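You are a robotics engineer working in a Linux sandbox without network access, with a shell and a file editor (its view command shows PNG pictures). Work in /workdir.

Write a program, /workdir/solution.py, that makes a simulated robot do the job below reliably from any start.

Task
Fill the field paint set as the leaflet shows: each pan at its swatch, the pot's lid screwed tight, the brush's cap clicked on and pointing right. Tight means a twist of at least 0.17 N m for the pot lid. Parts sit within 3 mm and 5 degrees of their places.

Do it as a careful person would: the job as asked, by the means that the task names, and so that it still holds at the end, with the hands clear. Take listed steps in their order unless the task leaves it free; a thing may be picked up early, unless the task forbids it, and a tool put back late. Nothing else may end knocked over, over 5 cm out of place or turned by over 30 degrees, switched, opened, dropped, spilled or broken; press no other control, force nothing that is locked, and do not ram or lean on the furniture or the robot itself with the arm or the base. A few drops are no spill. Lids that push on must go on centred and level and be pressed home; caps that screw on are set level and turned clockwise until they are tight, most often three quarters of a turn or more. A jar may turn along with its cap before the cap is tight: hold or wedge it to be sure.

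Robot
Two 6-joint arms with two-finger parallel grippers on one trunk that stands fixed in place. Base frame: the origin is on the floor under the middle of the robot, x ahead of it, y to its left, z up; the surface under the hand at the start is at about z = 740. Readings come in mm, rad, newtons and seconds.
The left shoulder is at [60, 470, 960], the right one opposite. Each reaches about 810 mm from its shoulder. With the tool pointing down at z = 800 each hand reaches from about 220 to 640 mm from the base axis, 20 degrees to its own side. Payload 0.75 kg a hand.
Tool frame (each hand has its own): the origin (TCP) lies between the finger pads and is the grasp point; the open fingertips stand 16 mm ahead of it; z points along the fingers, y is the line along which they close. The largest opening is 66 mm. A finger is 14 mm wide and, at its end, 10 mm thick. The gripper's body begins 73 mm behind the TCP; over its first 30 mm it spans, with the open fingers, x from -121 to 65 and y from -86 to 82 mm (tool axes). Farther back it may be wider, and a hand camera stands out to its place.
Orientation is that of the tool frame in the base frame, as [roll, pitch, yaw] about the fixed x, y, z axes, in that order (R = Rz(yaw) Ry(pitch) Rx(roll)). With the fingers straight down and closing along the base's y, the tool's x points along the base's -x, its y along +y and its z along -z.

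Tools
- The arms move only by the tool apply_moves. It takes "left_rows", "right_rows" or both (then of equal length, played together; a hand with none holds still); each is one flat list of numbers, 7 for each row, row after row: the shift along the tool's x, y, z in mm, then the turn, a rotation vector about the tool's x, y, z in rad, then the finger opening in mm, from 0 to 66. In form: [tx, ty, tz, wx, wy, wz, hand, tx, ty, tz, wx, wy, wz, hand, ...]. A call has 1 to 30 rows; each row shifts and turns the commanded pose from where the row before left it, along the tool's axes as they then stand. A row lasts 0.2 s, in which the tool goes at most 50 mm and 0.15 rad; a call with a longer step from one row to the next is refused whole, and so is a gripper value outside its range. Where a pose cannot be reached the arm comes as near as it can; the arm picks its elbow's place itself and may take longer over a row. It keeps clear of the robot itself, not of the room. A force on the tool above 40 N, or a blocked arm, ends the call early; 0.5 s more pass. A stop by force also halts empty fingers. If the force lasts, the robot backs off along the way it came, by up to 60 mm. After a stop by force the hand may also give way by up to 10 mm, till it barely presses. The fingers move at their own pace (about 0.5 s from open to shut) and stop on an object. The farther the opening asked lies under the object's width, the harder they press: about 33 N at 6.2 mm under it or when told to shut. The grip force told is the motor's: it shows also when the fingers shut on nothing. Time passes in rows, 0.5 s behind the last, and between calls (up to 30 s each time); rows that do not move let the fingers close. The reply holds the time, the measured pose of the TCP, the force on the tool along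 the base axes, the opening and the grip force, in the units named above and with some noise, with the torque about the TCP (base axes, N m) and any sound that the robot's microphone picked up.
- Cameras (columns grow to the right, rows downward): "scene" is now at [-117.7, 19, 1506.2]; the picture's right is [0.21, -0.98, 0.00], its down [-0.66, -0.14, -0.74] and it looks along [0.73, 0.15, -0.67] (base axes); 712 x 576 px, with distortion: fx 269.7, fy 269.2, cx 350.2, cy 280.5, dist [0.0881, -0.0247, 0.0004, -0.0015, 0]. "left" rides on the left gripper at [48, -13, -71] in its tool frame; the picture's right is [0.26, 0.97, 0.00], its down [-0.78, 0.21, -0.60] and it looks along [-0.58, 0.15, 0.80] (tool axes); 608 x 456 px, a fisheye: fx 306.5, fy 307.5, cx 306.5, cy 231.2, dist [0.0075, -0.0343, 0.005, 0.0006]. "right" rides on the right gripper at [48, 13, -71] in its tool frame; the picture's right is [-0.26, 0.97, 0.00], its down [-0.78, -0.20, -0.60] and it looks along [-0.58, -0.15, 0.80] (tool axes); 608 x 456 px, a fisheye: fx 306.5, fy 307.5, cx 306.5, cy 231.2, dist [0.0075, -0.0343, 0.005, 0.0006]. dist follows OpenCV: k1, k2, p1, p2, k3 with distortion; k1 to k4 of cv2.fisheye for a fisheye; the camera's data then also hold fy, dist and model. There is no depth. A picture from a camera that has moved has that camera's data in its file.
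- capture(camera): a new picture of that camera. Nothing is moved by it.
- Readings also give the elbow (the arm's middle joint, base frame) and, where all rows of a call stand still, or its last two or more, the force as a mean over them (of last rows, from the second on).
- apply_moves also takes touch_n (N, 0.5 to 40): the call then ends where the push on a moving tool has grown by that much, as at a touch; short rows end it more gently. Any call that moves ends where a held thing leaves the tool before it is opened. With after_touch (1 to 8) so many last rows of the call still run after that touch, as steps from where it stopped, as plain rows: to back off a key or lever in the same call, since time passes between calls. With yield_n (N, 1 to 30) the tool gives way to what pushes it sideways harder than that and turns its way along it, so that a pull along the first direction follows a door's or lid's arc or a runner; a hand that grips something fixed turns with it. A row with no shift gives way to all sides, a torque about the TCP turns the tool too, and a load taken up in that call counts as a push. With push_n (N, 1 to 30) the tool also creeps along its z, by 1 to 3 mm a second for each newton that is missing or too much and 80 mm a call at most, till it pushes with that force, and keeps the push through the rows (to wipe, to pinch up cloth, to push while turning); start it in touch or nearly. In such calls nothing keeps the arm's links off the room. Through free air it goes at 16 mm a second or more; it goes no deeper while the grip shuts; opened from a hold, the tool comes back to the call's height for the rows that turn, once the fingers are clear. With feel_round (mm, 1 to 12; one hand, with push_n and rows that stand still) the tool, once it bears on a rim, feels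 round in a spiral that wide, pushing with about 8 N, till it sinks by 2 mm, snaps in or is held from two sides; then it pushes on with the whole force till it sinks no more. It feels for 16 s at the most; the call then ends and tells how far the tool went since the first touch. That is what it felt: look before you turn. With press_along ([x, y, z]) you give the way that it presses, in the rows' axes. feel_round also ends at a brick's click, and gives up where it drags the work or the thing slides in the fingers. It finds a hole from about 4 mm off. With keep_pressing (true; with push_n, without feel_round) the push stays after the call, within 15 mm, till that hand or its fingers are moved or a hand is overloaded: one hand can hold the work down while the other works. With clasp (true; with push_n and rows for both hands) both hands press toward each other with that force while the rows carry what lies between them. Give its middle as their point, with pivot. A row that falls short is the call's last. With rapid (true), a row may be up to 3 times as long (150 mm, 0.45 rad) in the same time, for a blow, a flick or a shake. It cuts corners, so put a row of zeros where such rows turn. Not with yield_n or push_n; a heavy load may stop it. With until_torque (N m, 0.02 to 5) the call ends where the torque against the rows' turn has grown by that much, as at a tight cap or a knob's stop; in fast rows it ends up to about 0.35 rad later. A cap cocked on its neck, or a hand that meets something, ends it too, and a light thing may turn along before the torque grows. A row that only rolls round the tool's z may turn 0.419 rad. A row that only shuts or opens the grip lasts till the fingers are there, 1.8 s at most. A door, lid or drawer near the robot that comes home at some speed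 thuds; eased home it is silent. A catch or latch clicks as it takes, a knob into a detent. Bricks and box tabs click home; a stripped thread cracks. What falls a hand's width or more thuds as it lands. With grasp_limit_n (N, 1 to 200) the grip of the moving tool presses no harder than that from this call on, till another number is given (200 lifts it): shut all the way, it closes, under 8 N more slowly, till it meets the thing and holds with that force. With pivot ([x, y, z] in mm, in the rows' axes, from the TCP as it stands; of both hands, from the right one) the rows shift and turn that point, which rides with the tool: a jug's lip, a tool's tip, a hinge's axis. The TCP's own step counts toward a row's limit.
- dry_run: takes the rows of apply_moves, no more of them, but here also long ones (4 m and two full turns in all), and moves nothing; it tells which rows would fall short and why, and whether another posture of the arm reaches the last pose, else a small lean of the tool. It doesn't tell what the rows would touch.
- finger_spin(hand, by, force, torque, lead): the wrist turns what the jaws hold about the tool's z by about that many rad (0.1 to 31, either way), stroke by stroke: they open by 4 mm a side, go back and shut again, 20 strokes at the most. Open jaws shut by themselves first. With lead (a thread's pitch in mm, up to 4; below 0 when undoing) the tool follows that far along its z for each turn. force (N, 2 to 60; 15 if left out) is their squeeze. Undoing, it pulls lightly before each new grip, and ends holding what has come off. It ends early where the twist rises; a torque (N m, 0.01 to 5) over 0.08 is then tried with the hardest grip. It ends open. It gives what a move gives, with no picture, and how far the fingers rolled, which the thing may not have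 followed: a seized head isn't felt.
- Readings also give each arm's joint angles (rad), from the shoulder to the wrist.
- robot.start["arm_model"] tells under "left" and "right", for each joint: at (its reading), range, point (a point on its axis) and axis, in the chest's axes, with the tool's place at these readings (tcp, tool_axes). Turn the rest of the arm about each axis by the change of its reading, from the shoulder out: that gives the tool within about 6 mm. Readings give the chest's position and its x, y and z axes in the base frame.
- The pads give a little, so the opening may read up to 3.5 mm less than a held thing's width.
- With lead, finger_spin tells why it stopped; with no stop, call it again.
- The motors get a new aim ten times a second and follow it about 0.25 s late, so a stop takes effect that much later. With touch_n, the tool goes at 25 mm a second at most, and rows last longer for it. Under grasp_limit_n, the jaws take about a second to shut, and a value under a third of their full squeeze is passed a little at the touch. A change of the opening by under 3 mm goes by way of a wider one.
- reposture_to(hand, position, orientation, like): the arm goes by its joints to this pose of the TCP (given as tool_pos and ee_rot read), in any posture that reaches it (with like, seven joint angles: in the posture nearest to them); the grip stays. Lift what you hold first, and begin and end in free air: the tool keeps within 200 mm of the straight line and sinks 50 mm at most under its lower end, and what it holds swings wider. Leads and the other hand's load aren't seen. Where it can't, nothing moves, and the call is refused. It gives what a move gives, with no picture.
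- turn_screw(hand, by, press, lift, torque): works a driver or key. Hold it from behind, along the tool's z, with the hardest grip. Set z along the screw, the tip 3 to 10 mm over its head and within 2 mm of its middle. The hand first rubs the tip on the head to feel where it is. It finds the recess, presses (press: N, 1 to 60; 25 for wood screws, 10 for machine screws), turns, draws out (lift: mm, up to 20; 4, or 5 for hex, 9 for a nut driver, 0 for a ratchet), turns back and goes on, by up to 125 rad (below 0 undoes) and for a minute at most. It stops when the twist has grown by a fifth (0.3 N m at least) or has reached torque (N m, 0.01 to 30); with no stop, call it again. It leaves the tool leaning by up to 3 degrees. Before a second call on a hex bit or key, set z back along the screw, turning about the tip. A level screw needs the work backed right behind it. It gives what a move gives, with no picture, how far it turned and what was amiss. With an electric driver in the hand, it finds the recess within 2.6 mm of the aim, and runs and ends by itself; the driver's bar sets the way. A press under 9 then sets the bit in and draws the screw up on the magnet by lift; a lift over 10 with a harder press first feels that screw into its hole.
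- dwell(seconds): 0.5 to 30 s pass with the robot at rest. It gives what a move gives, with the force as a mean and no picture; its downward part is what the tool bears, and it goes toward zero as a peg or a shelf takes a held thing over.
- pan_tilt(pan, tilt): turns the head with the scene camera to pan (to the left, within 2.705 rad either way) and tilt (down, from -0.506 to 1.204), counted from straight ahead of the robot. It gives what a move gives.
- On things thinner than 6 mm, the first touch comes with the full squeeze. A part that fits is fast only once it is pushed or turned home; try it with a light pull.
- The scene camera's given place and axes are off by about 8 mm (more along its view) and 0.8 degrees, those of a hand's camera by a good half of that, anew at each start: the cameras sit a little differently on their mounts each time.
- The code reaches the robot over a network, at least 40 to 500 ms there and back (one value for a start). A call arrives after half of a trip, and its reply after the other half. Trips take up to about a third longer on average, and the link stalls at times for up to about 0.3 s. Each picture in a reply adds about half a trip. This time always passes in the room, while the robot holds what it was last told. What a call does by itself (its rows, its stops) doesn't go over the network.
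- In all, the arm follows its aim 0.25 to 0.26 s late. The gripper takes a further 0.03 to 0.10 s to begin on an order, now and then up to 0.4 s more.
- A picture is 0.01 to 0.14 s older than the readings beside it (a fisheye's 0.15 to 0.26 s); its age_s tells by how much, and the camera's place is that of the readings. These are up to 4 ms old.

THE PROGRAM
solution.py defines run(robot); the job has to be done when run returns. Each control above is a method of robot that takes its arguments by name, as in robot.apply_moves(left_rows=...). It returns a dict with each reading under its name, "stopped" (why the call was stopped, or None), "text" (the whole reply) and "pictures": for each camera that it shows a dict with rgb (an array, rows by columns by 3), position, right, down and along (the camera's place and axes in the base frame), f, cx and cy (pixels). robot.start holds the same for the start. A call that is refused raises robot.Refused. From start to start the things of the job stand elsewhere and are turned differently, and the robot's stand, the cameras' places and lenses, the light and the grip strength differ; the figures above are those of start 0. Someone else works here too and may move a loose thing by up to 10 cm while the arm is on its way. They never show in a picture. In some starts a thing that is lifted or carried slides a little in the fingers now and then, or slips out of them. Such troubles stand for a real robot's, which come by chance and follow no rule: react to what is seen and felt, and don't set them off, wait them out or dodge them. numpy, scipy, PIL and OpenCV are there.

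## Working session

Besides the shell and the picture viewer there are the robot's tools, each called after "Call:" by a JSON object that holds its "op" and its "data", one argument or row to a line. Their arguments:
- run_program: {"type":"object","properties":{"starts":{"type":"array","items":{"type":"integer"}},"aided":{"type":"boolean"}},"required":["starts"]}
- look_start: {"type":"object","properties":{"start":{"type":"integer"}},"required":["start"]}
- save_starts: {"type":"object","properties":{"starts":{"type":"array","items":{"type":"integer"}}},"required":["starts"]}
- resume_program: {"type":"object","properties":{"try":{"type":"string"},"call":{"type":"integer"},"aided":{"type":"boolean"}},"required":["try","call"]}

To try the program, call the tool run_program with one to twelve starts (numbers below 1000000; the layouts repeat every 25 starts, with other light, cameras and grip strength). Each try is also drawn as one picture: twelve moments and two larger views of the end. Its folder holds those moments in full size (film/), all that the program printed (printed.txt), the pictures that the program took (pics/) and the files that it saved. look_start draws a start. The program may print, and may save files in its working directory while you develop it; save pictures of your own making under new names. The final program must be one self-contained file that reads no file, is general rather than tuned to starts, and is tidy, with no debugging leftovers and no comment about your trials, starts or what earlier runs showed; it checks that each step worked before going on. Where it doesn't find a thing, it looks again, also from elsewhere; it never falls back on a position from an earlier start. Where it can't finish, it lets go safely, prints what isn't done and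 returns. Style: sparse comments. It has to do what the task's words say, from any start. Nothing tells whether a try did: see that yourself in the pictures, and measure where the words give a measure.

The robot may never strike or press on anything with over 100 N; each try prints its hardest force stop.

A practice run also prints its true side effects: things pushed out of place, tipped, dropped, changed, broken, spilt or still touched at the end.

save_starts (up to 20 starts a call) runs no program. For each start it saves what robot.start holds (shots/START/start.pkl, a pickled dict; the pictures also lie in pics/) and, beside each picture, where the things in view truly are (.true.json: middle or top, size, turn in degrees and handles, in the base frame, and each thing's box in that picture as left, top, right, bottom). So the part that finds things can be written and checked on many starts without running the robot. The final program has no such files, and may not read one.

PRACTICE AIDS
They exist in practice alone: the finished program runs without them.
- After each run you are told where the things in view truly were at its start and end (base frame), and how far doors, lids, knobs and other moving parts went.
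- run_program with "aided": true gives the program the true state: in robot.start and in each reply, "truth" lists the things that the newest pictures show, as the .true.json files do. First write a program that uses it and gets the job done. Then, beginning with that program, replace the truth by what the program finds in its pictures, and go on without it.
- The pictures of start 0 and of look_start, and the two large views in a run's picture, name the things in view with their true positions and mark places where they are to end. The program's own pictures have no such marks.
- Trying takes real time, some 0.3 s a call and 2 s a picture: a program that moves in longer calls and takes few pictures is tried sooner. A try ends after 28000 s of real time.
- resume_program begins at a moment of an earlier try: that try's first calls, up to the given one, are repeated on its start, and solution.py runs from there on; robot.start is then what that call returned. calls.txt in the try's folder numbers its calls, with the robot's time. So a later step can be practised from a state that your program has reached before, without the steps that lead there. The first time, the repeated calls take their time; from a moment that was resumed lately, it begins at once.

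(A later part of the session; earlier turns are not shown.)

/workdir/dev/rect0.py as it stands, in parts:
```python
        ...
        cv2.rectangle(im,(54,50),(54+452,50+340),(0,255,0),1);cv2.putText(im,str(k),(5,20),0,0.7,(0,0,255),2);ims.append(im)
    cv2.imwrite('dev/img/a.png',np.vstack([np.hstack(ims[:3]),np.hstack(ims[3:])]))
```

```bash
cd /workdir/dev; cat src/c_arm.py; ls /workdir/runs/039_start317 /workdir/runs/039_start317/pics | head -30; cat t31.py; cat m38.py
```

```text
# ---------------------------------------------------------------- arms

TIP = frame((0, 0, 16.5))
OPEN = 66.0
FINGER = [np.array([(-2.3, 0, 0), (7.7, 0, 0), (-2.3, 2, 0), (7.7, 2, 0),
                    (-16.3, 3, -40), (16.2, 3, -40), (-16.3, 18, -40), (16.2, 18, -40)]),
          np.array([(-15.3, 3, -38), (15.7, 3, -38), (-15.3, 24, -38), (16.7, 24, -38), (20.7, 30, -46),
                    (-27.3, 6, -85), (24.7, 6, -85), (-27.3, 45, -85), (24.7, 45, -85)])]
SIGHT = np.array([-np.sin(18 * DEG), 0, np.cos(18 * DEG)])
JOINTS = [0, 1, 3, 4, 5, 6]
WRIST_TURN = 2.8


def fingers(width):
    """The fingers as convex solids in the hand's frame."""
    return [(part + (0, width / 2, 0)) * (1, side, 1) for side in (1, -1) for part in FINGER]


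def finger_edges(width):
    y, edges = width / 2 + 0.14, []
    outline = np.array([(13.95, y + 14.07, -30), (7.62, y + 1.89, 0), (7.62, y, 0),
                        (-2.22, y, 0), (-16.14, y + 3.72, -40)])
    for side in (1, -1):
        for i in (0, 2, 3):
            edges.append(line(*(outline[i:i + 2] * (1, side, 1)), BRIGHTER * side, step=2.0, trim=1.2))
    return np.vstack(edges)


class Chain:
    """An arm's kinematics, for many postures at once."""

    def __init__(self, model, chest):
        self.rest = np.array(model['at'])[JOINTS]
        low, high = np.array(model['range'])[JOINTS].T
        self.lowest = np.maximum(low + 0.04, (-4, -4, 0.12, -1.7, 0.3, -4))
        self.highest = np.minimum(high - 0.04, (4, 4, 4, 1.7, 4, 4))
        self.points = np.array(model['point'])[JOINTS] + chest
        self.axes = unit(np.array(model['axis'])[JOINTS])
        self.end = frame(np.array(model['tcp']) + chest, turn(rotvec(np.array(model['tool_axes']).T))) @ TIP
        self.shoulder, self.clockwise = self.points[1], np.sign(self.axes[5] @ self.end[:3, 2])
        self.wrist = carry(inv(self.end), self.points[4])
        self.reach = norm(self.points[2] - self.points[1]) + norm(self.points[4] - self.points[2])

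    def forward(self, q):
        q = np.atleast_2d(q)
        pose = np.tile(np.eye(4), (len(q), 1, 1))
        axes, points = [], []
        for i, (axis, point) in enumerate(zip(self.axes, self.points)):
            axes.append(pose[:, :3, :3] @ axis)
            points.append(pose[:, :3, :3] @ point + pose[:, :3, 3])
            cross, angle = np.cross(np.eye(3), axis), (q[:, i] - self.rest[i])[:, None, None]
            step = np.tile(np.eye(4), (len(q), 1, 1))
            step[:, :3, :3] += np.sin(angle) * cross + (1 - np.cos(angle)) * (cross @ cross)
            step[:, :3, 3] = point - step[:, :3, :3] @ point
            pose = pose @ step
        pose = pose @ self.end
        axes, points = np.stack(axes, 1), np.stack(points, 1)
        jacobian = np.concatenate([np.cross(axes, pose[:, None, :3, 3] - points), axes], 2)
        return pose, jacobian.transpose(0, 2, 1)

    def pose(self, q):
        return self.forward(q)[0].reshape(np.shape(q)[:-1] + (4, 4))

    def solve(self, poses, seed):
        """Joint angles for the poses, and by how much each is missed."""
        goal = np.reshape(poses, (-1, 4, 4))
        q = np.broadcast_to(seed, (len(goal), 6)).copy()
        weight = np.array([1, 1, 1, 200, 200, 200.0])
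        for _ in range(40):
            pose, jacobian = self.forward(q)
            miss = np.c_[goal[:, :3, 3] - pose[:, :3, 3],
                         rotvec(goal[:, :3, :3] @ pose[:, :3, :3].transpose(0, 2, 1))] * weight
            if np.abs(miss).max() < 0.003:
                break
            slope = (jacobian * weight[:, None]).transpose(0, 2, 1)
            step = np.linalg.solve(slope @ slope.transpose(0, 2, 1) + 4 * np.eye(6), slope @ miss[..., None])[..., 0]
            q += step / np.maximum(1, np.abs(step).max(1, keepdims=True) / 0.3)
        return q.reshape(np.shape(poses)[:-2] + (6,)), np.abs(miss).max(1)

    def stretch(self, poses):
        wrist = poses[..., :3, :3] @ self.wrist + poses[..., :3, 3]
        return norm(wrist - self.shoulder, axis=-1)


class Arm:
    """Moves a hand to true poses, allowing for the joints' offsets and friction."""

    def __init__(self, robot, side):
        self.robot, self.side = robot, side
        self.chain = Chain(robot.start['arm_model'][side], np.array(robot.start['chest position']).round())
        self.offset = np.zeros(6)
        self.way = np.zeros(6)
        self.opening, self.load, self.sounds = OPEN, None, ''
        self.read(robot.start)
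        self.outward = np.sign(self.chain.shoulder[1])
        self.home = frame((300, 420 * self.outward, 930), pointing(0))
        self.command, self.doubt = self.chain.pose(self.q + self.lag(self.q, self.way)), 1.0
        self.stated_mount = self.mount = inv(self.chain.pose(self.q)) @ self.stated(robot.start['pictures'][side])

    @staticmethod
    def stated(picture):
        axes = np.array([picture['right'], picture['down'], picture['along']]).T
        return frame(picture['position'], turn(rotvec(axes)))

    def read(self, reply):
        def get(name):
            return np.array(reply[f'{self.side}_{name}'], float)
        tool = frame(get('tool_pos'), Rotation.from_euler('xyz', get('ee_rot')).as_matrix())
        self.q = self.chain.solve(tool @ TIP, get('joint angles')[JOINTS])[0]
        self.width = float(get('gripper_width'))
        self.force = np.array(reply.get(f'{self.side}_mean force', get('ft_force')), float)
        self.moment = get('moment')
        self.stopped = reply['stopped']
        self.sounds += str(reply.get('heard', ''))
        self.reply = reply  #dev

    @property
    def pose(self):
        return self.chain.pose(self.q + self.offset)

    @property
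    def holding(self):
        return self.width > self.opening + 2

    def lag(self, q, way):
        """How far each joint's command leads the joint while it moves the given way."""
        pose, jacobian = (value[0] for value in self.chain.forward(q))
        load = -(jacobian[2, 1] - 130 * np.cross(jacobian[3:, 1], pose[:3, 2])[2]) / 500
        sag = np.array([0, 2.4 - 29.1 * load, -4.5, 0, -1.3, 0])
        return (sag + np.array([2.2, 10 + 10.4 * load, 6, 2.5, 4, 3.3]) * way) * 1e-3

    def postures(self, poses):
        """True joint angles for the poses, with NaN where one is out of comfortable reach."""
        poses = np.reshape(poses, (-1, 4, 4))
        q = np.full((len(poses), 6), np.nan)
        near = self.chain.stretch(poses) < self.chain.reach - 7
        if near.any():
            q[near], miss = self.chain.solve(poses[near], self.chain.rest)
            q[:, 5] = wrap(q[:, 5])
            read = q[near] - self.offset
            fine = (miss < 0.1) & ((read > self.chain.lowest) & (read < self.chain.highest)).all(1)
            q[np.flatnonzero(near)[~fine]] = np.nan
        return q

    def reaches(self, *poses):
        return not np.isnan(self.postures(np.array(poses))).any()

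    def raises_shoulder(self, pose):
        q = self.q + self.offset
        return self.chain.solve(pose, q)[0][1] < q[1]

    def detour(self, poses):
        """A small cost for the way from here to each pose."""
        pose = self.pose
        way = norm(poses[:, :3, 3] - pose[:3, 3], axis=1) + 150 * norm(rotvec(inv(pose) @ poses), axis=1)
        return 2.5 * way / (way + 30) + way / 1000

    def path(self, q, goal, pace):
        """Joint angles from q to a pose: the wrist goes straight and the fingertips rise evenly."""
        start = self.chain.pose(q)
        end = self.chain.solve(goal, q)[0] if alike(start, goal, 45, 0.2) else self.postures(goal)[0]
        if np.isnan(end).any():
            raise Trouble(f'the {self.side} hand cannot reach {goal[:3, 3].round()}')
        rows = max(norm(goal[:3, 3] - start[:3, 3]) / pace, norm(rotvec(inv(start) @ goal)) / 0.14,
                   abs(end - q)[5] / 0.16)
        ramp = min(3, int(2 * rows))
        speeds = np.r_[np.linspace(0, 1, ramp // 2 + 2)[1:-1], np.ones(max(1, int(rows))),
                       np.linspace(1, 0, ramp + 2)[1:-1] ** 1.5]
        share = (np.cumsum(speeds) / speeds.sum())[:, None]
        seeds = q + share * (end - q)
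        poses = self.chain.pose(seeds)
        wrists = [carry(pose, self.chain.wrist) for pose in (start, goal)]
        poses[:, :3, 3] = wrists[0] + share * (wrists[1] - wrists[0]) - poses[:, :3, :3] @ self.chain.wrist
        poses[:, 2, 3] = start[2, 3] + share[:, 0] * (goal[2, 3] - start[2, 3])
        return self.chain.solve(poses, seeds)[0]

    def rows_to(self, command):
        step = inv(self.command @ inv(TIP)) @ command @ inv(TIP)
        count = int(max(norm(step[:3, 3]) / 49, norm(rotvec(step)) / 0.148)) + 1
        spin = rotvec(step) / count
        self.command = command
        return [[*(turn(-i * spin) @ step[:3, 3] / count), *spin, self.opening] for i in range(count)]

    def go(self, *poses, pace=36.0, rest=1, touching=False):
        """Goes through poses at a pace in mm a row, and rests for some rows."""
        postures, rows = [self.q + self.offset], []
        first = self.q  #dev
        for pose in poses:
            postures += list(self.path(postures[-1], pose, pace))
        for before, q in zip(postures, postures[1:]):
            self.way = np.clip(self.way + (q - before) / 1e-3, -1, 1)
            rows += self.rows_to(self.chain.pose(q - self.offset + self.lag(q, self.way)))
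        self.play(rows + self.pause(rest))
        self.note('go', aim=postures[-1] - self.offset, first=first, n=len(rows), touching=touching)  #dev
        if not (touching or self.stopped):
            self.learn_miss(self.chain.pose(postures[-1] - self.offset))

    def grip(self, opening):
        self.opening = float(np.clip(opening, 0, OPEN))
        self.play(self.pause(2))

    def pause(self, rows):
        return [[0.0] * 6 + [self.opening]] * rows

    def learn_miss(self, aim):
        """Takes part of a free move's miss as an error in the believed command."""
        pose = self.chain.pose(self.q)
        self.command = frame(self.command[:3, 3] + self.doubt * (pose[:3, 3] - aim[:3, 3]),
                             turn(self.doubt * rotvec(pose @ inv(aim))) @ self.command[:3, :3])
        self.doubt = max(0.35, self.doubt / 1.7)

    def play(self, rows, **options):
        for i in range(0, len(rows), 30):
            try:
                self.read(self.robot.apply_moves(**{f'{self.side}_rows': np.ravel(rows[i:i + 30]).tolist()}, **options))
            except self.robot.Refused as refusal:
                self.stopped = f'refused: {refusal}'
            if self.stopped or 'push_n' in options:
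                self.command, self.way, self.doubt = self.chain.pose(self.q), np.zeros(6), 1.0
            if self.stopped:
                break

    def roll(self, angle, step, rest=1, **options):
        """Turns the hand about the fingers' axis, clockwise as seen from behind it."""
        count = int(abs(angle) / step) + 1
        self.command = self.command @ flat(0, 0, 0, angle)
        self.play([[0, 0, 0, 0, 0, angle / count, self.opening]] * count + self.pause(rest), **options)

    def wound_back(self, pose):
        """The pose, rolled about the fingers' axis as far anticlockwise as the wrist allows."""
        q = self.chain.solve(pose, self.chain.rest)[0]
        q[5] = self.offset[5] - WRIST_TURN * self.chain.clockwise
        return self.chain.pose(q)

    def room_to_roll(self, poses):
        return WRIST_TURN - self.chain.clockwise * (self.postures(poses) - self.offset)[:, 5]

    def facing(self, point, distance, rotation):
        return frame(point - rotation @ (self.mount[:3, 3] * (1, 0, 1) + distance * SIGHT), rotation)

    def viewpoint(self, point, distance, swing=0.0, lean=0.0, roll=0.0):
        """A pose in reach, as near to the one asked as may be, that has the point in clear view; or None."""
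        out = point - self.chain.shoulder
        heading = np.arctan2(out[1], out[0])
        for more, share in product(np.arange(0, 56, 4) * DEG, (1, 0.6, 0.3)):
            pose = self.facing(point, distance, pointing(heading + swing * share, lean + more, roll))
            if self.chain.stretch(pose) < self.chain.reach - 20 and self.reaches(pose):
                return pose
        return None

    def look(self):
        for _ in range(3):
            picture = self.robot.capture(camera=self.side)['pictures'][self.side]
            if norm((self.chain.pose(self.q) @ self.stated_mount)[:3, 3] - picture['position']) < 5:
                break
            self.read(self.robot.dwell(seconds=0.5))
        return self.view(picture, self.q, self.width)

    def view(self, picture, q, width):
        hand = self.chain.pose(q + self.offset)
        view = View(picture, hand @ self.mount)
        view.arm, view.picture, view.q, view.width, view.hand = self, picture, q, width, hand
        view.free = view.without([carry(hand, part) for part in fingers(width)], 3)
        return view

    def find_fingers(self, views):
        """Finds where the camera sits from the open fingers' outline, which all these views share."""
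        view = View(views[0].picture, self.stated_mount)
        view.image = np.minimum(np.max([v.image for v in views], 0), 170)
        edges = finger_edges(views[0].width)
        moves = grid_of(x=np.arange(-12, 12.1, 1), y=np.arange(-12, 12.1, 1), z=np.arange(-14, 14.1, 2))
        start = frame(moves[sweep(view, edges, np.eye(4), moves, blur=2.5, cap=30).argmax(), :3])
        fit = Fit(view, lambda eye: edges, np.eye(4), (5, 5, 7, 0.004, 0.004, 0.004), (9, 6, 4, 2, 2),
                  start=start, faint=10)
        say('fingers', float(fit.share))  #dev
        if fit.share > 0.6:
            self.mount = inv(fit.pose) @ self.stated_mount
        return fit.share > 0.6
/workdir/runs/039_start317:
calls.txt
film
film.png
pics
printed.txt
solution.py

/workdir/runs/039_start317/pics:
000_left.json
000_left.png
000_right.json
000_right.png
000_scene.json
000_scene.png
004_left.json
004_left.png
006_left.json
006_left.png
009_left.json
009_left.png
011_left.json
011_left.png
014_left.json
014_left.png
016_left.json
016_left.png
020_right.json
020_right.png
023_right.json
from tr import *
# plan for things that lie on the base
def scene(R,n):
    st=[kw for m,kw in R.notes('scene') if m<=n][-1];arms=list(R.arms.values())
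    for a in arms:
        g=[kw for m,kw in R.notes('go') if m<=n and kw['side']==a.side][-1];a.q,a.offset=g['q'],g['offset']
    s=Scene(arms);s.base,s.mat,s.fixtures=st['base'],st['mat'],st['fixtures']
    if 'lid' not in st['things']: s.pot=s.join(s.pot,ShutPot())
    if 'cap' not in st['things']: s.brush=s.join(s.brush,CappedBrush())
    for t in s.things: t.__dict__.update(st['things'][t.name])
    return s
if __name__=='__main__':
  for nm,n,name in (('025_start16',142,'red pan'),('025_start16',145,'red pan'),('025_start16',487,'brush'),('025_start4',529,'brush')):
    s=scene(Run(nm),n);t=[t for t in s.things if t.name==name][0]
    c,a,g,rest=s.plan(t);print(nm,n,t.pose[:3,3],tilt_of(t.pose)/DEG,c,a.side,slant(g)/DEG,g[:3,3],rest is not None)
import numpy as np
R={
320:"333 13 -90|368 104 770 -91|368 81 770 -90|368 59 770 -90|367 36 770 90|367 12 770 90|367 -10 770 -90|367 -33 770 -90|367 -56 770 89|367 -79 770 -90|305 71 771 90|305 -4 771 -90|305 -64 784 0|263 -24 770 180|305 -64 800 0|262 -64 770 180",
323:"379 -18 -87|408 76 770 -86|409 53 770 -86|411 30 770 93|412 7 770 94|413 -16 770 -86|415 -39 770 93|416 -61 770 -87|417 -85 770 93|419 -107 770 -87|347 39 771 93|352 -36 771 93|356 -96 784 0|310 -60 770 -177|356 -96 800 0|313 -99 770 -176",
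319:"345 -53 -89|377 39 770 -89|377 16 770 -89|378 -7 770 -89|378 -30 770 -89|379 -52 770 -88|380 -75 770 -89|380 -98 770 -89|381 -121 770 -88|381 -144 770 -89|316 4 771 92|318 -71 771 -88|319 -130 784 0|275 -92 770 -179|319 -130 800 0|276 -132 770 -179",
304:"347 -102 94|320 -196 770 95|318 -173 770 94|316 -150 770 94|315 -127 770 -85|313 -105 770 94|311 -82 770 95|309 -59 770 95|308 -36 770 -86|306 -13 770 -86|379 -157 771 -86|373 -82 771 95|369 -24 784 0|414 -59 770 4|369 -24 800 0|412 -20 770 4",
300:"386 96 -92|424 187 770 -92|423 164 770 -92|422 141 770 88|421 118 770 -92|419 95 770 88|419 72 770 -92|418 49 770 -92|417 26 770 88|416 3 770 -92|360 156 771 88|357 80 771 -92|355 22 784 0|313 62 770 177|355 22 800 0|312 23 770 177",
301:"381 1 -90|415 92 770 -90|415 69 770 -90|415 46 770 90|415 23 770 90|415 0 770 -90|415 -23 770 90|415 -46 770 -90|415 -69 770 90|415 -92 770 -90|353 59 771 90|353 -16 771 -90|353 -76 784 0|310 -37 770 -180|353 -76 800 0|310 -77 770 -180",
302:"396 -58 -90|430 34 770 90|430 11 770 -90|430 -12 770 -90|430 -35 770 90|430 -58 770 -90|430 -80 770 -90|430 -104 770 -90|430 -127 770 90|430 -150 770 -90|368 0 771 90|369 -75 771 90|368 -134 784 0|326 -96 770 -180|368 -134 800 0|326 -135 770 -180",
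303:"385 -19 -92|422 71 770 -92|422 48 770 88|421 25 770 88|420 2 770 88|419 -21 770 -92|418 -43 770 -92|417 -67 770 88|416 -89 770 88|415 -113 770 88|359 39 771 -92|357 -36 771 88|355 -93 784 0|313 -54 770 178|355 -93 800 0|312 -93 770 178",
305:"382 71 -89|414 164 770 -89|414 141 770 91|415 118 770 -89|415 95 770 91|415 72 770 -89|416 49 770 -89|416 26 770 91|417 3 770 -89|417 -20 770 -89|352 129 771 91|354 54 771 -89|355 -6 784 0|312 33 770 -179|355 -6 800 0|313 -7 770 -179",
306:"377 4 -83|401 99 770 -83|404 76 770 -84|406 53 770 96|409 30 770 96|411 8 770 -84|414 -15 770 -84|416 -38 770 -84|419 -61 770 96|421 -84 770 -84|343 58 771 -84|352 -17 771 96|359 -75 784 0|311 -42 770 -173|359 -75 800 0|316 -81 770 -173",
307:"369 3 -88|399 96 770 -88|400 73 770 -88|400 50 770 -88|401 27 770 92|402 5 770 -87|403 -18 770 93|405 -42 770 93|406 -65 770 93|407 -87 770 -87|338 60 771 -87|341 -15 771 -87|344 -74 784 0|299 -38 770 -177|344 -74 800 0|301 -77 770 -177",
308:"343 -55 -87|373 39 770 -87|375 16 770 -87|376 -7 770 93|377 -30 770 -87|378 -53 770 93|378 -76 770 93|379 -99 770 -87|380 -122 770 -87|381 -145 770 -87|313 2 771 -88|316 -73 771 92|319 -133 784 0|274 -96 770 -177|319 -133 800 0|276 -135 770 -177",
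}
seats=[((i-4)*23,34) for i in range(9)]+[(-58,-28),(17,-28),(76,-28),(37.5,-71),(76,-28),(76.8,-71)]
for k,v in R.items():
    p=[np.array(x.split(),float) for x in v.split('|')]; b=p[0]; a=np.radians(b[2]); M=np.array([[np.cos(a),-np.sin(a)],[np.sin(a),np.cos(a)]])
    off=np.array([(q[:2]-b[:2])@M-s for q,s in zip(p[1:],seats)])
    ang=[(q[3]-b[2]+90)%180-90 for q in p[1:12]]
    print(k,'max off %.1f'%np.linalg.norm(off[[0,1,2,3,4,5,6,7,8,9,10,11,13]],axis=1).max(),'max turn',np.abs(ang).max(),'brush',off[12].round(1),'cap',off[14].round(1),'brush-cap %.1f'%np.linalg.norm(p[13][:2]-p[15][:2]),'lid-pot turn',(p[14][3]-p[12][3])%360)
```

```bash
cd /workdir/dev; cat > mosaic.py <<'EOF'
import sys,glob,cv2,numpy as np
run=sys.argv[1]; a,b=int(sys.argv[2]),int(sys.argv[3]); cols=int(sys.argv[4]) if len(sys.argv)>4 else 3
fs=[f for f in sorted(glob.glob(f'/workdir/runs/{run}/pics/*.png'),key=lambda f:int(f.split('/')[-1].split('_')[0])) if a<=int(f.split('/')[-1].split('_')[0])<=b and 'scene' not in f]
ims=[]
for f in fs:
    im=cv2.imread(f); cv2.putText(im,f.split('/')[-1],(5,20),0,0.7,(0,255,0),2); ims.append(im)
while len(ims)%cols: ims.append(np.zeros_like(ims[0]))
M=np.vstack([np.hstack(ims[i:i+cols]) for i in range(0,len(ims),cols)])
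s=min(1,1850/M.shape[1],1850/M.shape[0]); cv2.imwrite('img/a.png',cv2.resize(M,None,fx=s,fy=s,interpolation=cv2.INTER_AREA)); print(len(fs))
EOF
python3 mosaic.py 039_start317 9 50 3; ls /workdir/runs/039_start317/pics/*.png | sed 's/.*\///' | tr '\n' ' '; cat tr.py
```

```text
15
000_left.png 000_right.png 000_scene.png 004_left.png 006_left.png 009_left.png 011_left.png 014_left.png 016_left.png 020_right.png 023_right.png 025_right.png 028_right.png 030_right.png 034_left.png 037_left.png 039_left.png 042_left.png 046_right.png 048_right.png 053_left.png 055_left.png 061_left.png 070_left.png 072_left.png 078_left.png 080_left.png 091_left.png 093_left.png 096_left.png 098_left.png 100_left.png 102_left.png 108_left.png 110_left.png 122_left.png 124_left.png 134_left.png 142_left.png 144_left.png 150_left.png 152_left.png 162_left.png 166_right.png 171_right.png 174_right.png 185_right.png 187_right.png 192_right.png 194_right.png 203_right.png 213_right.png 215_right.png 221_right.png 223_right.png 233_right.png 236_left.png 245_left.png 247_left.png 259_left.png 270_left.png 273_right.png 281_right.png 284_right.png 291_right.png 294_left.png 300_left.png 302_left.png 311_left.png 315_right.png 320_right.png 322_right.png 333_right.png 336_left.png 343_left.png 346_left.png 356_left.png 360_right.png 365_right.png 367_right.png 377_right.png 380_right.png 385_right.png 387_right.png 394_right.png 397_right.png 412_right.png 424_right.png 426_right.png 432_right.png 434_right.png 445_right.png 455_right.png 458_left.png 463_left.png 465_left.png 471_left.png 474_left.png 476_left.png 481_left.png 488_left.png 490_left.png 497_left.png 500_left.png 515_right.png 531_left.png 533_left.png 535_left.png 538_right.png 540_right.png 544_left.png 546_left.png 553_left.png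 555_left.png 563_left.png 565_left.png 567_left.png 569_left.png 571_left.png 575_right.png 577_right.png 580_left.png 587_left.png 589_left.png 596_left.png 598_left.png 608_left.png 618_left.png 620_left.png 622_left.png 624_left.png 627_right.png 629_right.png import sys
from draw import *
def things(r):
    T=r.get('truth') or [];T=T['things'] if isinstance(T,dict) else T
    return {t['name']:t for t in T}
if __name__=='__main__':
    R=Run(sys.argv[1]);a,b=int(sys.argv[2]),int(sys.argv[3])
    for n in range(a,b+1):
        name,kw,r,dt=R.log['calls'][n-1];T=things(r)
        side='left' if 'left_rows' in kw or kw.get('camera')=='left' or kw.get('hand')=='left' else 'right'
        s=' | '.join(f"{k.split()[0]} {np.array(t['centre'])} y{t['yaw']:.0f} t{t['tilt']}" for k,t in T.items() if any(w in k for w in sys.argv[4:]))
        print(n,name[:5],side[0],len(kw.get(side+'_rows',[]))//7,r.get(side+'_tool_pos'),r.get(side+'_gripper_width'),r.get(side+'_ft_force'),s,r.get('stopped') or '',r.get('sound') or r.get('sounds') or '')
```

View /workdir/dev/img/a.png

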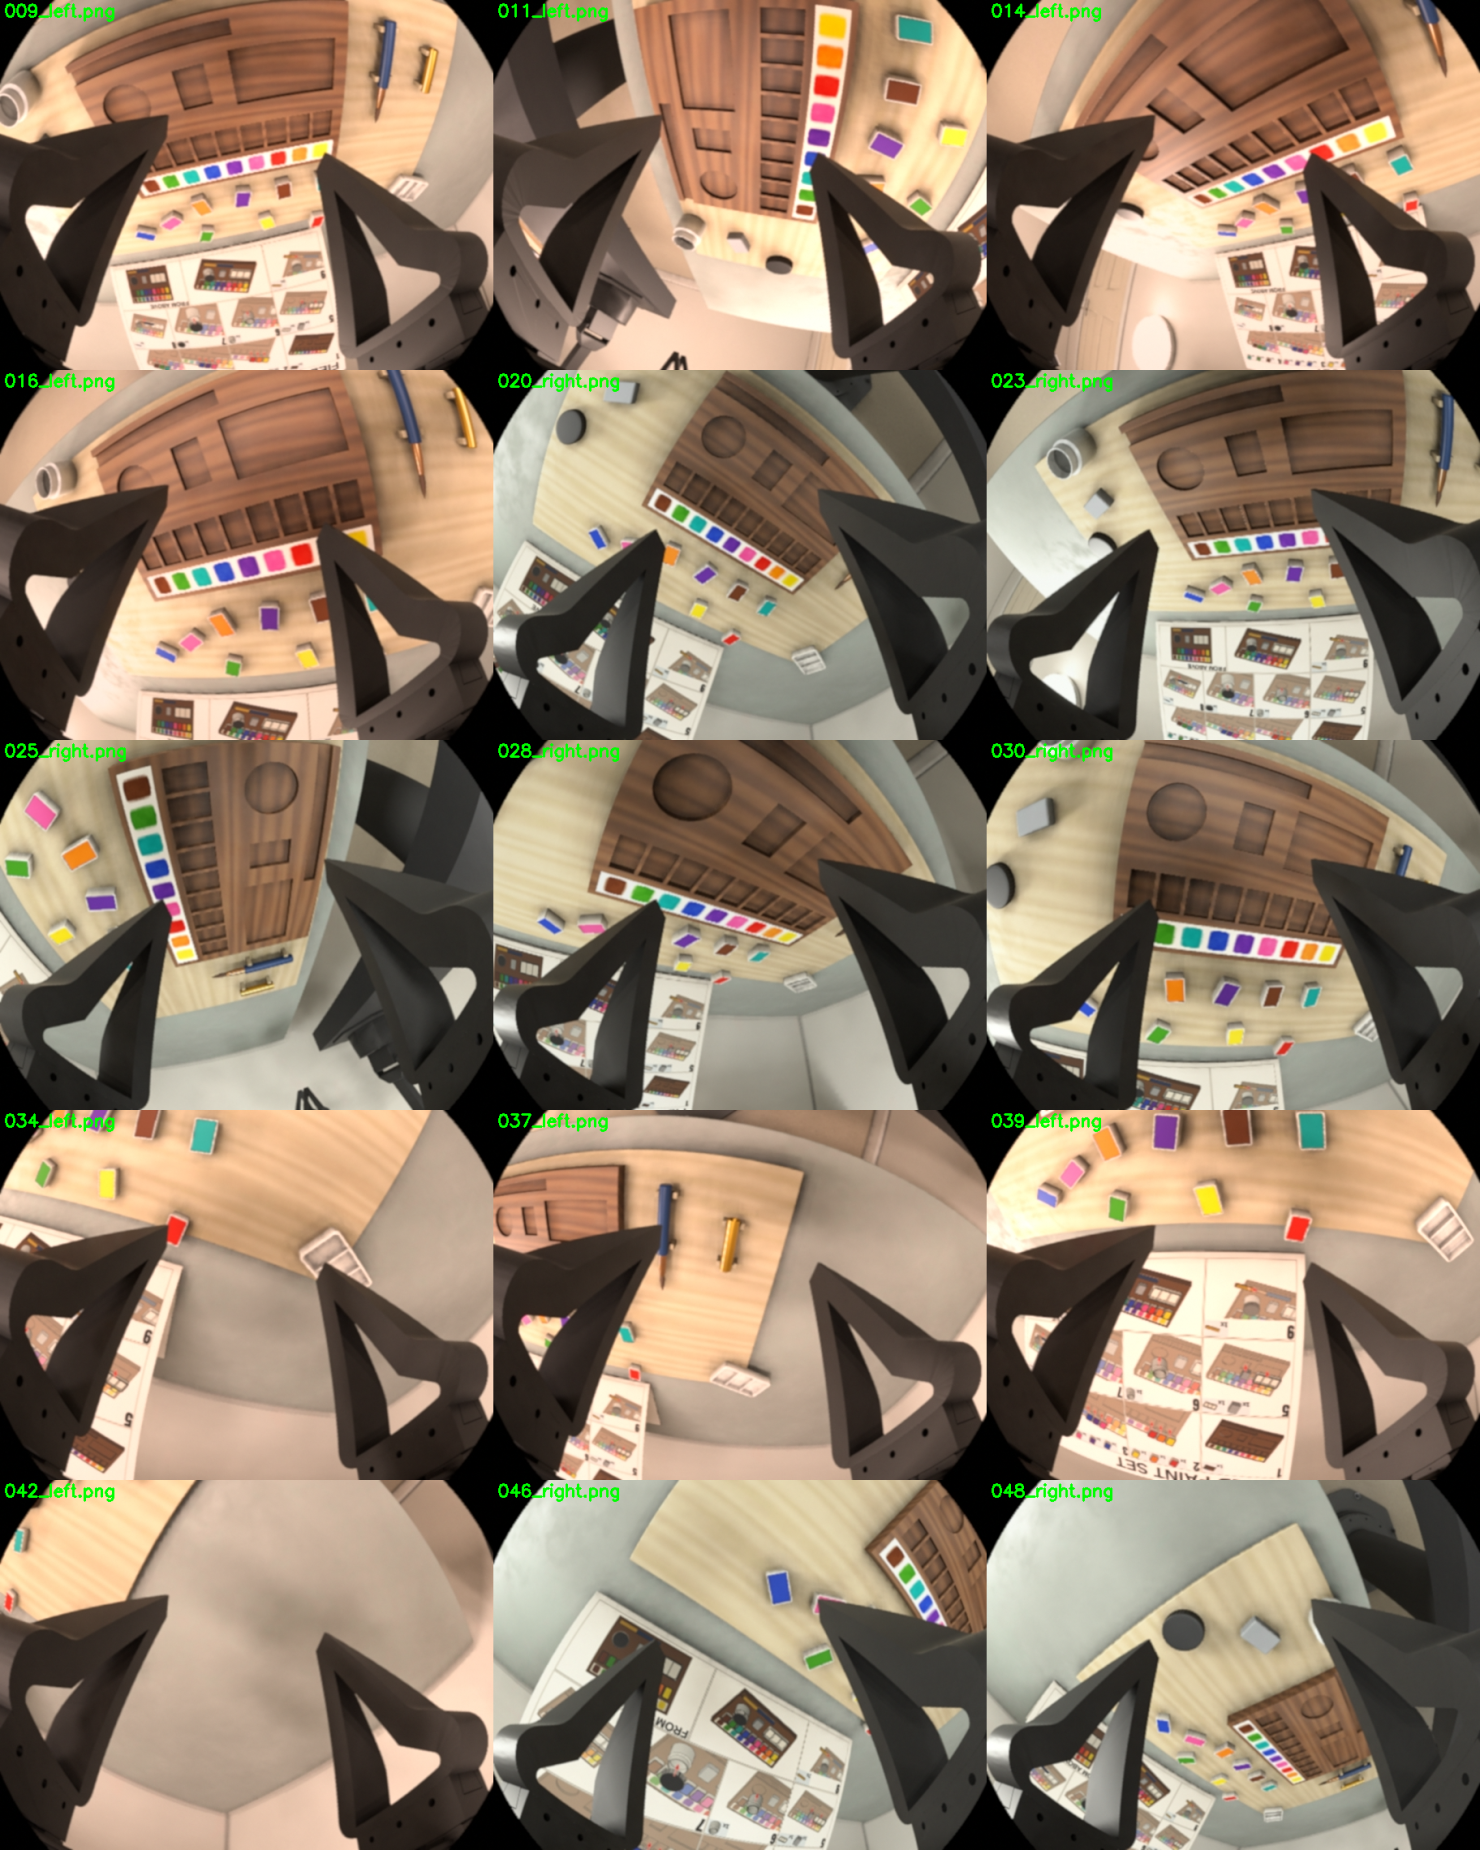

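```bash
cd /workdir/dev; python3 mosaic.py 039_start317 53 122 3
```

```text
16
```

View /workdir/dev/img/a.png

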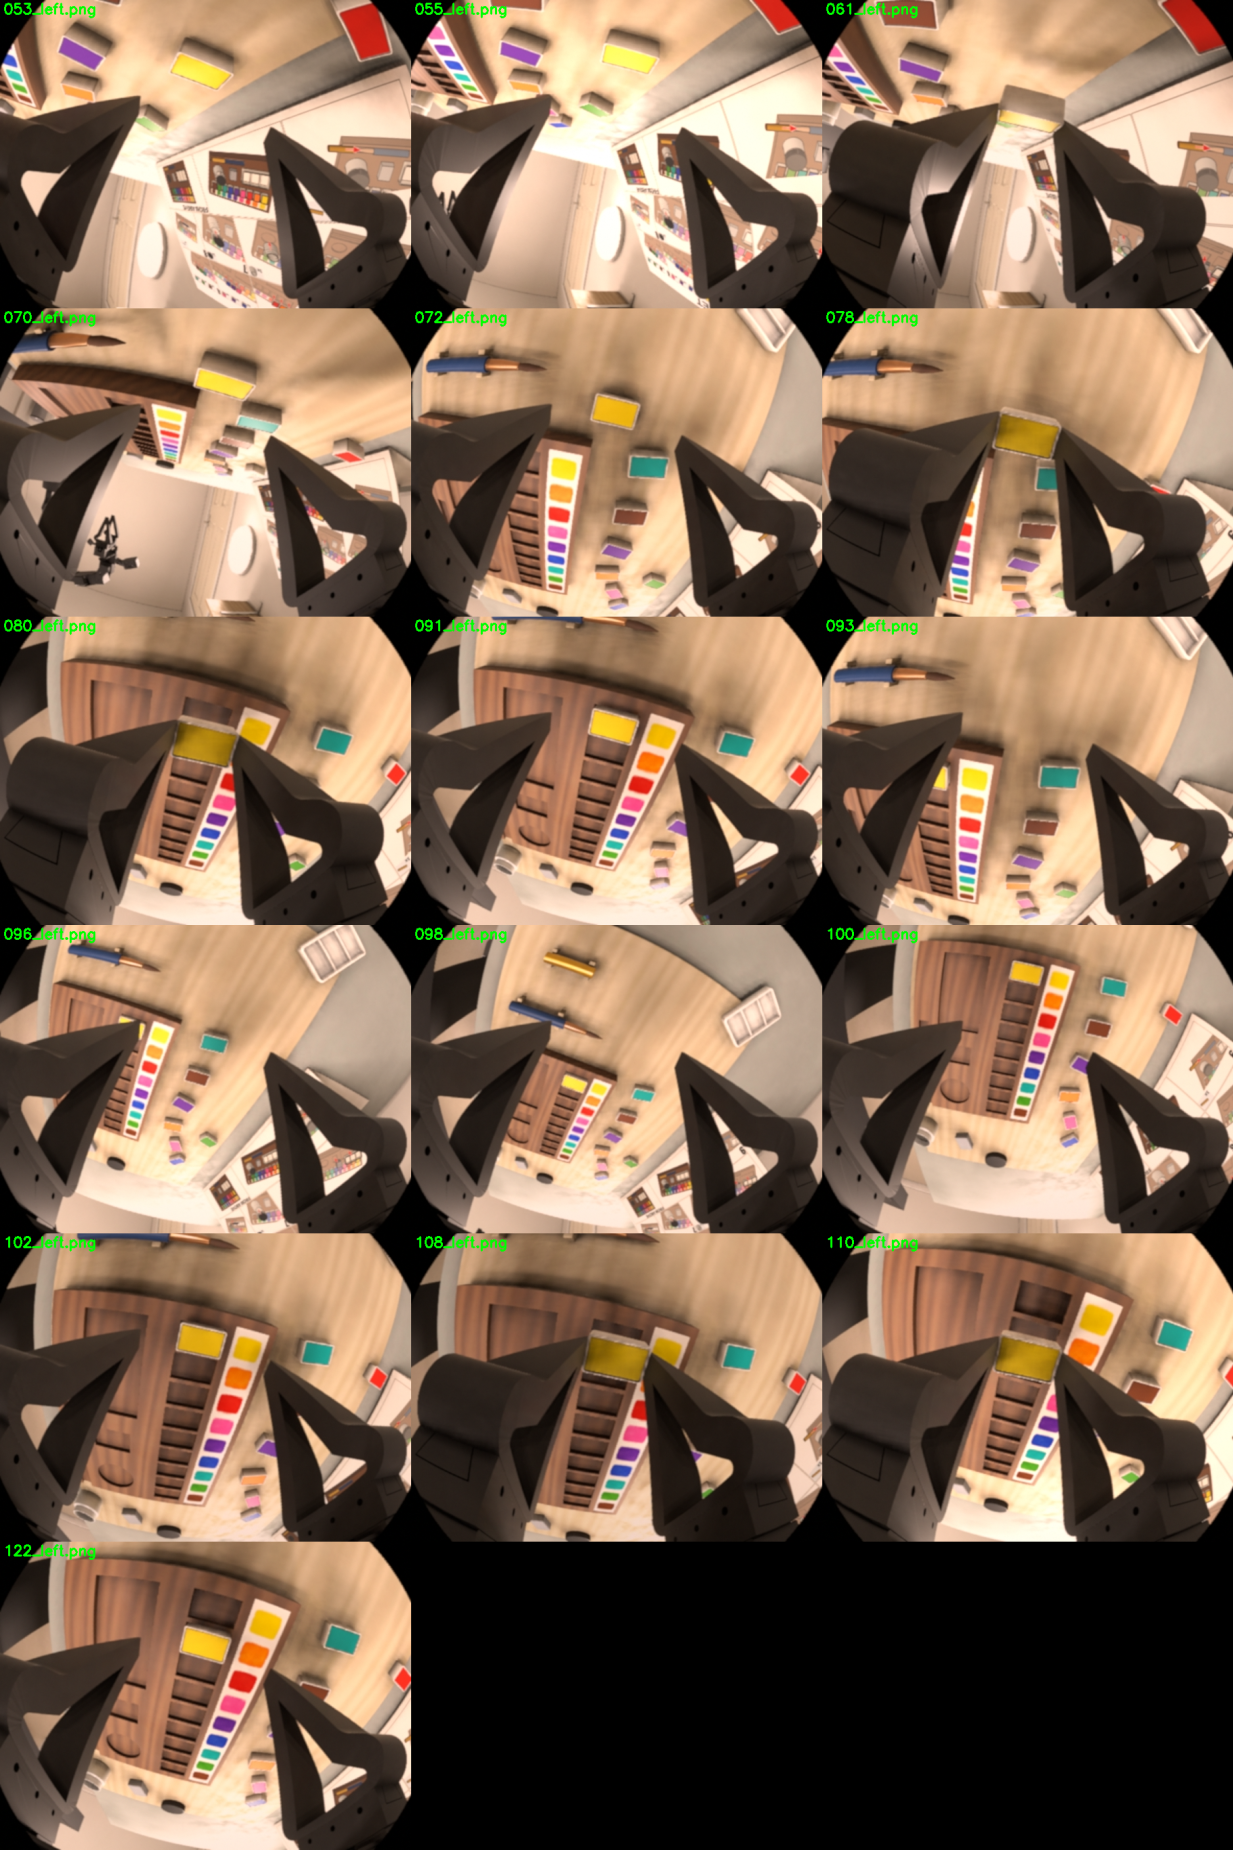

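```bash
cd /workdir/dev; ls /workdir/runs/039_start318/pics/*.png | sed 's/.*\///;s/.png//;s/_left/L/;s/_right/R/' | sort -n | tr '\n' ' '; python3 mosaic.py 039_start318 30 125 4
```

```text
000L 000R 000_scene 004L 006L 009L 011L 014L 016L 020R 023R 025R 028R 031R 035L 038L 040L 043L 045L 049R 052R 055R 059L 065L 071L 074L 076L 078L 081L 083L 085L 089R 091R 094R 096R 100L 102L 104L 107L 109L 111L 115R 117R 119R 122R 124R 127L 130L 132L 134L 136L 139L 141L 143L 145L 148L 151R 153R 155R 158R 160R 162R 164R 168L 170L 172L 174L 178R 180R 182R 184R 186R 190L 192L 194L 196L 199L 201L 203L 205L 207L 209L 213R 215R 217R 219R 221R 224R 226R 228R 231L 233L 235L 238L 240L 243R 245R 247R 251L 253L 255L 257L 259L 261L 264L 267R 269R 271R 273R 275R 278R 280R 283L 285L 287L 289L 291L 295R 297R 299R 301R 303R 305R 309L 311L 313L 315L 317L 319L 321L 323L 325L 329R 331R 333R 335R 337R 339R 341R 343R 347L 349L 351L 353L 356R 358R 360R 363L 366L 368L 370L 372L 374L 376L 378L 380L 382L 386R 388R 390R 392R 394R 396R 398R 400R 402R 405L 408L 410L 412L 414L 416L 418L 421R 423R 427L 429L 431L 433L 435L 437L 439L 442R 444R 446R 449R 451R 453R 455R 458L 460L 462L 464L 466L 469R 472R 474R 476R 478R 481L 484R 491R 493R 503R 506L 511L 513L 523L 526R 531R 533R 542R 544R 552R 554R 563R 565R 570R 572R 581R 585L 590L 592L 600L 603R 608R 610R 619R 622L 629L 631L 640L 643R 649R 651R 659R 662L 667L 669L 678L 682R 687R 689R 698R 700R 707R 709R 718R 724R 727R 739R 753R 755R 762R 764R 776R 786R 789L 794L 796L 803L 805L 807L 812L 819L 821L 827L 829L 844R 859L 863R 865R 868L 870L 872L 874L 876L 878L 881R 883R 885R 887R 889R 892L 894L 896L 898L 901L 903L 905L 908R 910R 912R 914R 916R 918R 920R 922R 924R 927L 929L 931L 933L 935L 937L 939L 941L 944R 947R 949R 951R 953R 955R 957R 959R 961R 964L 966L 968L 970L 972L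 975R 977R 980L 982L 984L 986L 988L 990L 994R 996R 998R 1000R 1002R 1005L 1007L 1009L 1011L 1013L 1015L 1017L 1020R 1022R 1024R 1026R 1028R 1030R 1033L 1035L 1037L 1040L 1042L 1044L 1046L 1048L 1050L 1053R 1055R 1057R 1059R 1061R 1064L 1066L 1068L 1070L 1072L 1074L 1077R 1079R 1081R 1083R 1085R 1087R 1090L 1093L 1095L 1097L 1099L 1101L 1103L 1105L 1108R 1110R 1112R 1114R 1116R 1118R 1121L 1123L 1125L 1127L 1129L 1131L 1134R 1136R 1138R 1140R 1143L 1145L 1148L 1150L 1152L 1155R 1157R 1159R 1161R 1164L 1166L 1168L 1170L 1172L 1174L 1177R 1179R 1181R 1183R 1185R 1188L 1190L 1192L 1194L 1196L 1198L 1200L 1202L 1206R 1208R 1210R 1212R 1214R 1216R 1219L 1221L 1223L 1225L 1228R 1230R 1232R 1234R 1236R 1238R 1241L 1243L 1245L 1247L 1249L 1251L 1253L 1255L 1257L 1260R 1262R 1264R 1267R 1269R 1272L 1274L 1276L 1278L 1280L 1283R 1285R 1287R 1289R 1291R 1293R 1295R 1298L 1300L 1303R 1305R 1308L 1310L 1312L 1314L 1316L 1318L 1322R 1324R 1326R 1328R 1331L 1333L 1335L 1337L 1339L 1342R 1344R 1346R 1348R 1350R 1353L 1355L 1357L 1359L 1361L 1363L 1365L 1368R 1370R 1372R 1374R 1376R 1378R 1380R 1383L 1385L 1387L 1390L 1392L 1395R 1397R 1399R 1401R 1403R 1406L 1408L 1410L 1412L 1414L 1416L 1418L 1420L 1423R 1425R 1427R 1429R 1431R 1434L 1436L 1438L 1440L 1442L 1444L 1447R 1449R 1451R 1453R 1455R 1457R 1460R 1462R 1465L 1467L 1469L 1471L 1473L 1475L 1477L 1479L 1482R 1484R 1486R 1488R 1490R 1492R 1495L 1497L 1499L 1501L 1504R 1506R 1508R 1510R 1512R 1515L 1517L 1519L 1521L 1523L 1525L 1527L 1529L 1532L 1534L 1536L 1539R 1541R 1543R 1545R 1547R 1549R 1551R 1554L 1556L 1558L 1560L 1562L 1565R 1567R 1569R 1571R 1573R 1576L 1578L 1580L 1582L 1584L 1586L 1588L 1590L 1592L 1594L 1597R 1599R 1601R 1603R 1605R 1607R 1610R 1612R 1614R 1617L 1619L 1621L 1623L 1625L 1627L 1629L 1632R 1635L 1637L 1639L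 1641L 1643L 1645L 1648R 1650R 1652R 1655L 1657L 1659L 1661L 1663L 1665L 1667L 1670R 1672R 1674R 1676R 1678R 1680R 1682R 1684R 1687R 1690L 1692L 1694L 1696L 1698L 1700L 1702L 1704L 1706L 1708L 1711R 1713R 1715R 1717R 1719R 1721R 1723R 1726L 1728L 1730L 1732L 1734L 1737R 1739R 1741R 1743R 1745R 1748L 1750L 1752L 1755R 1757R 33
```

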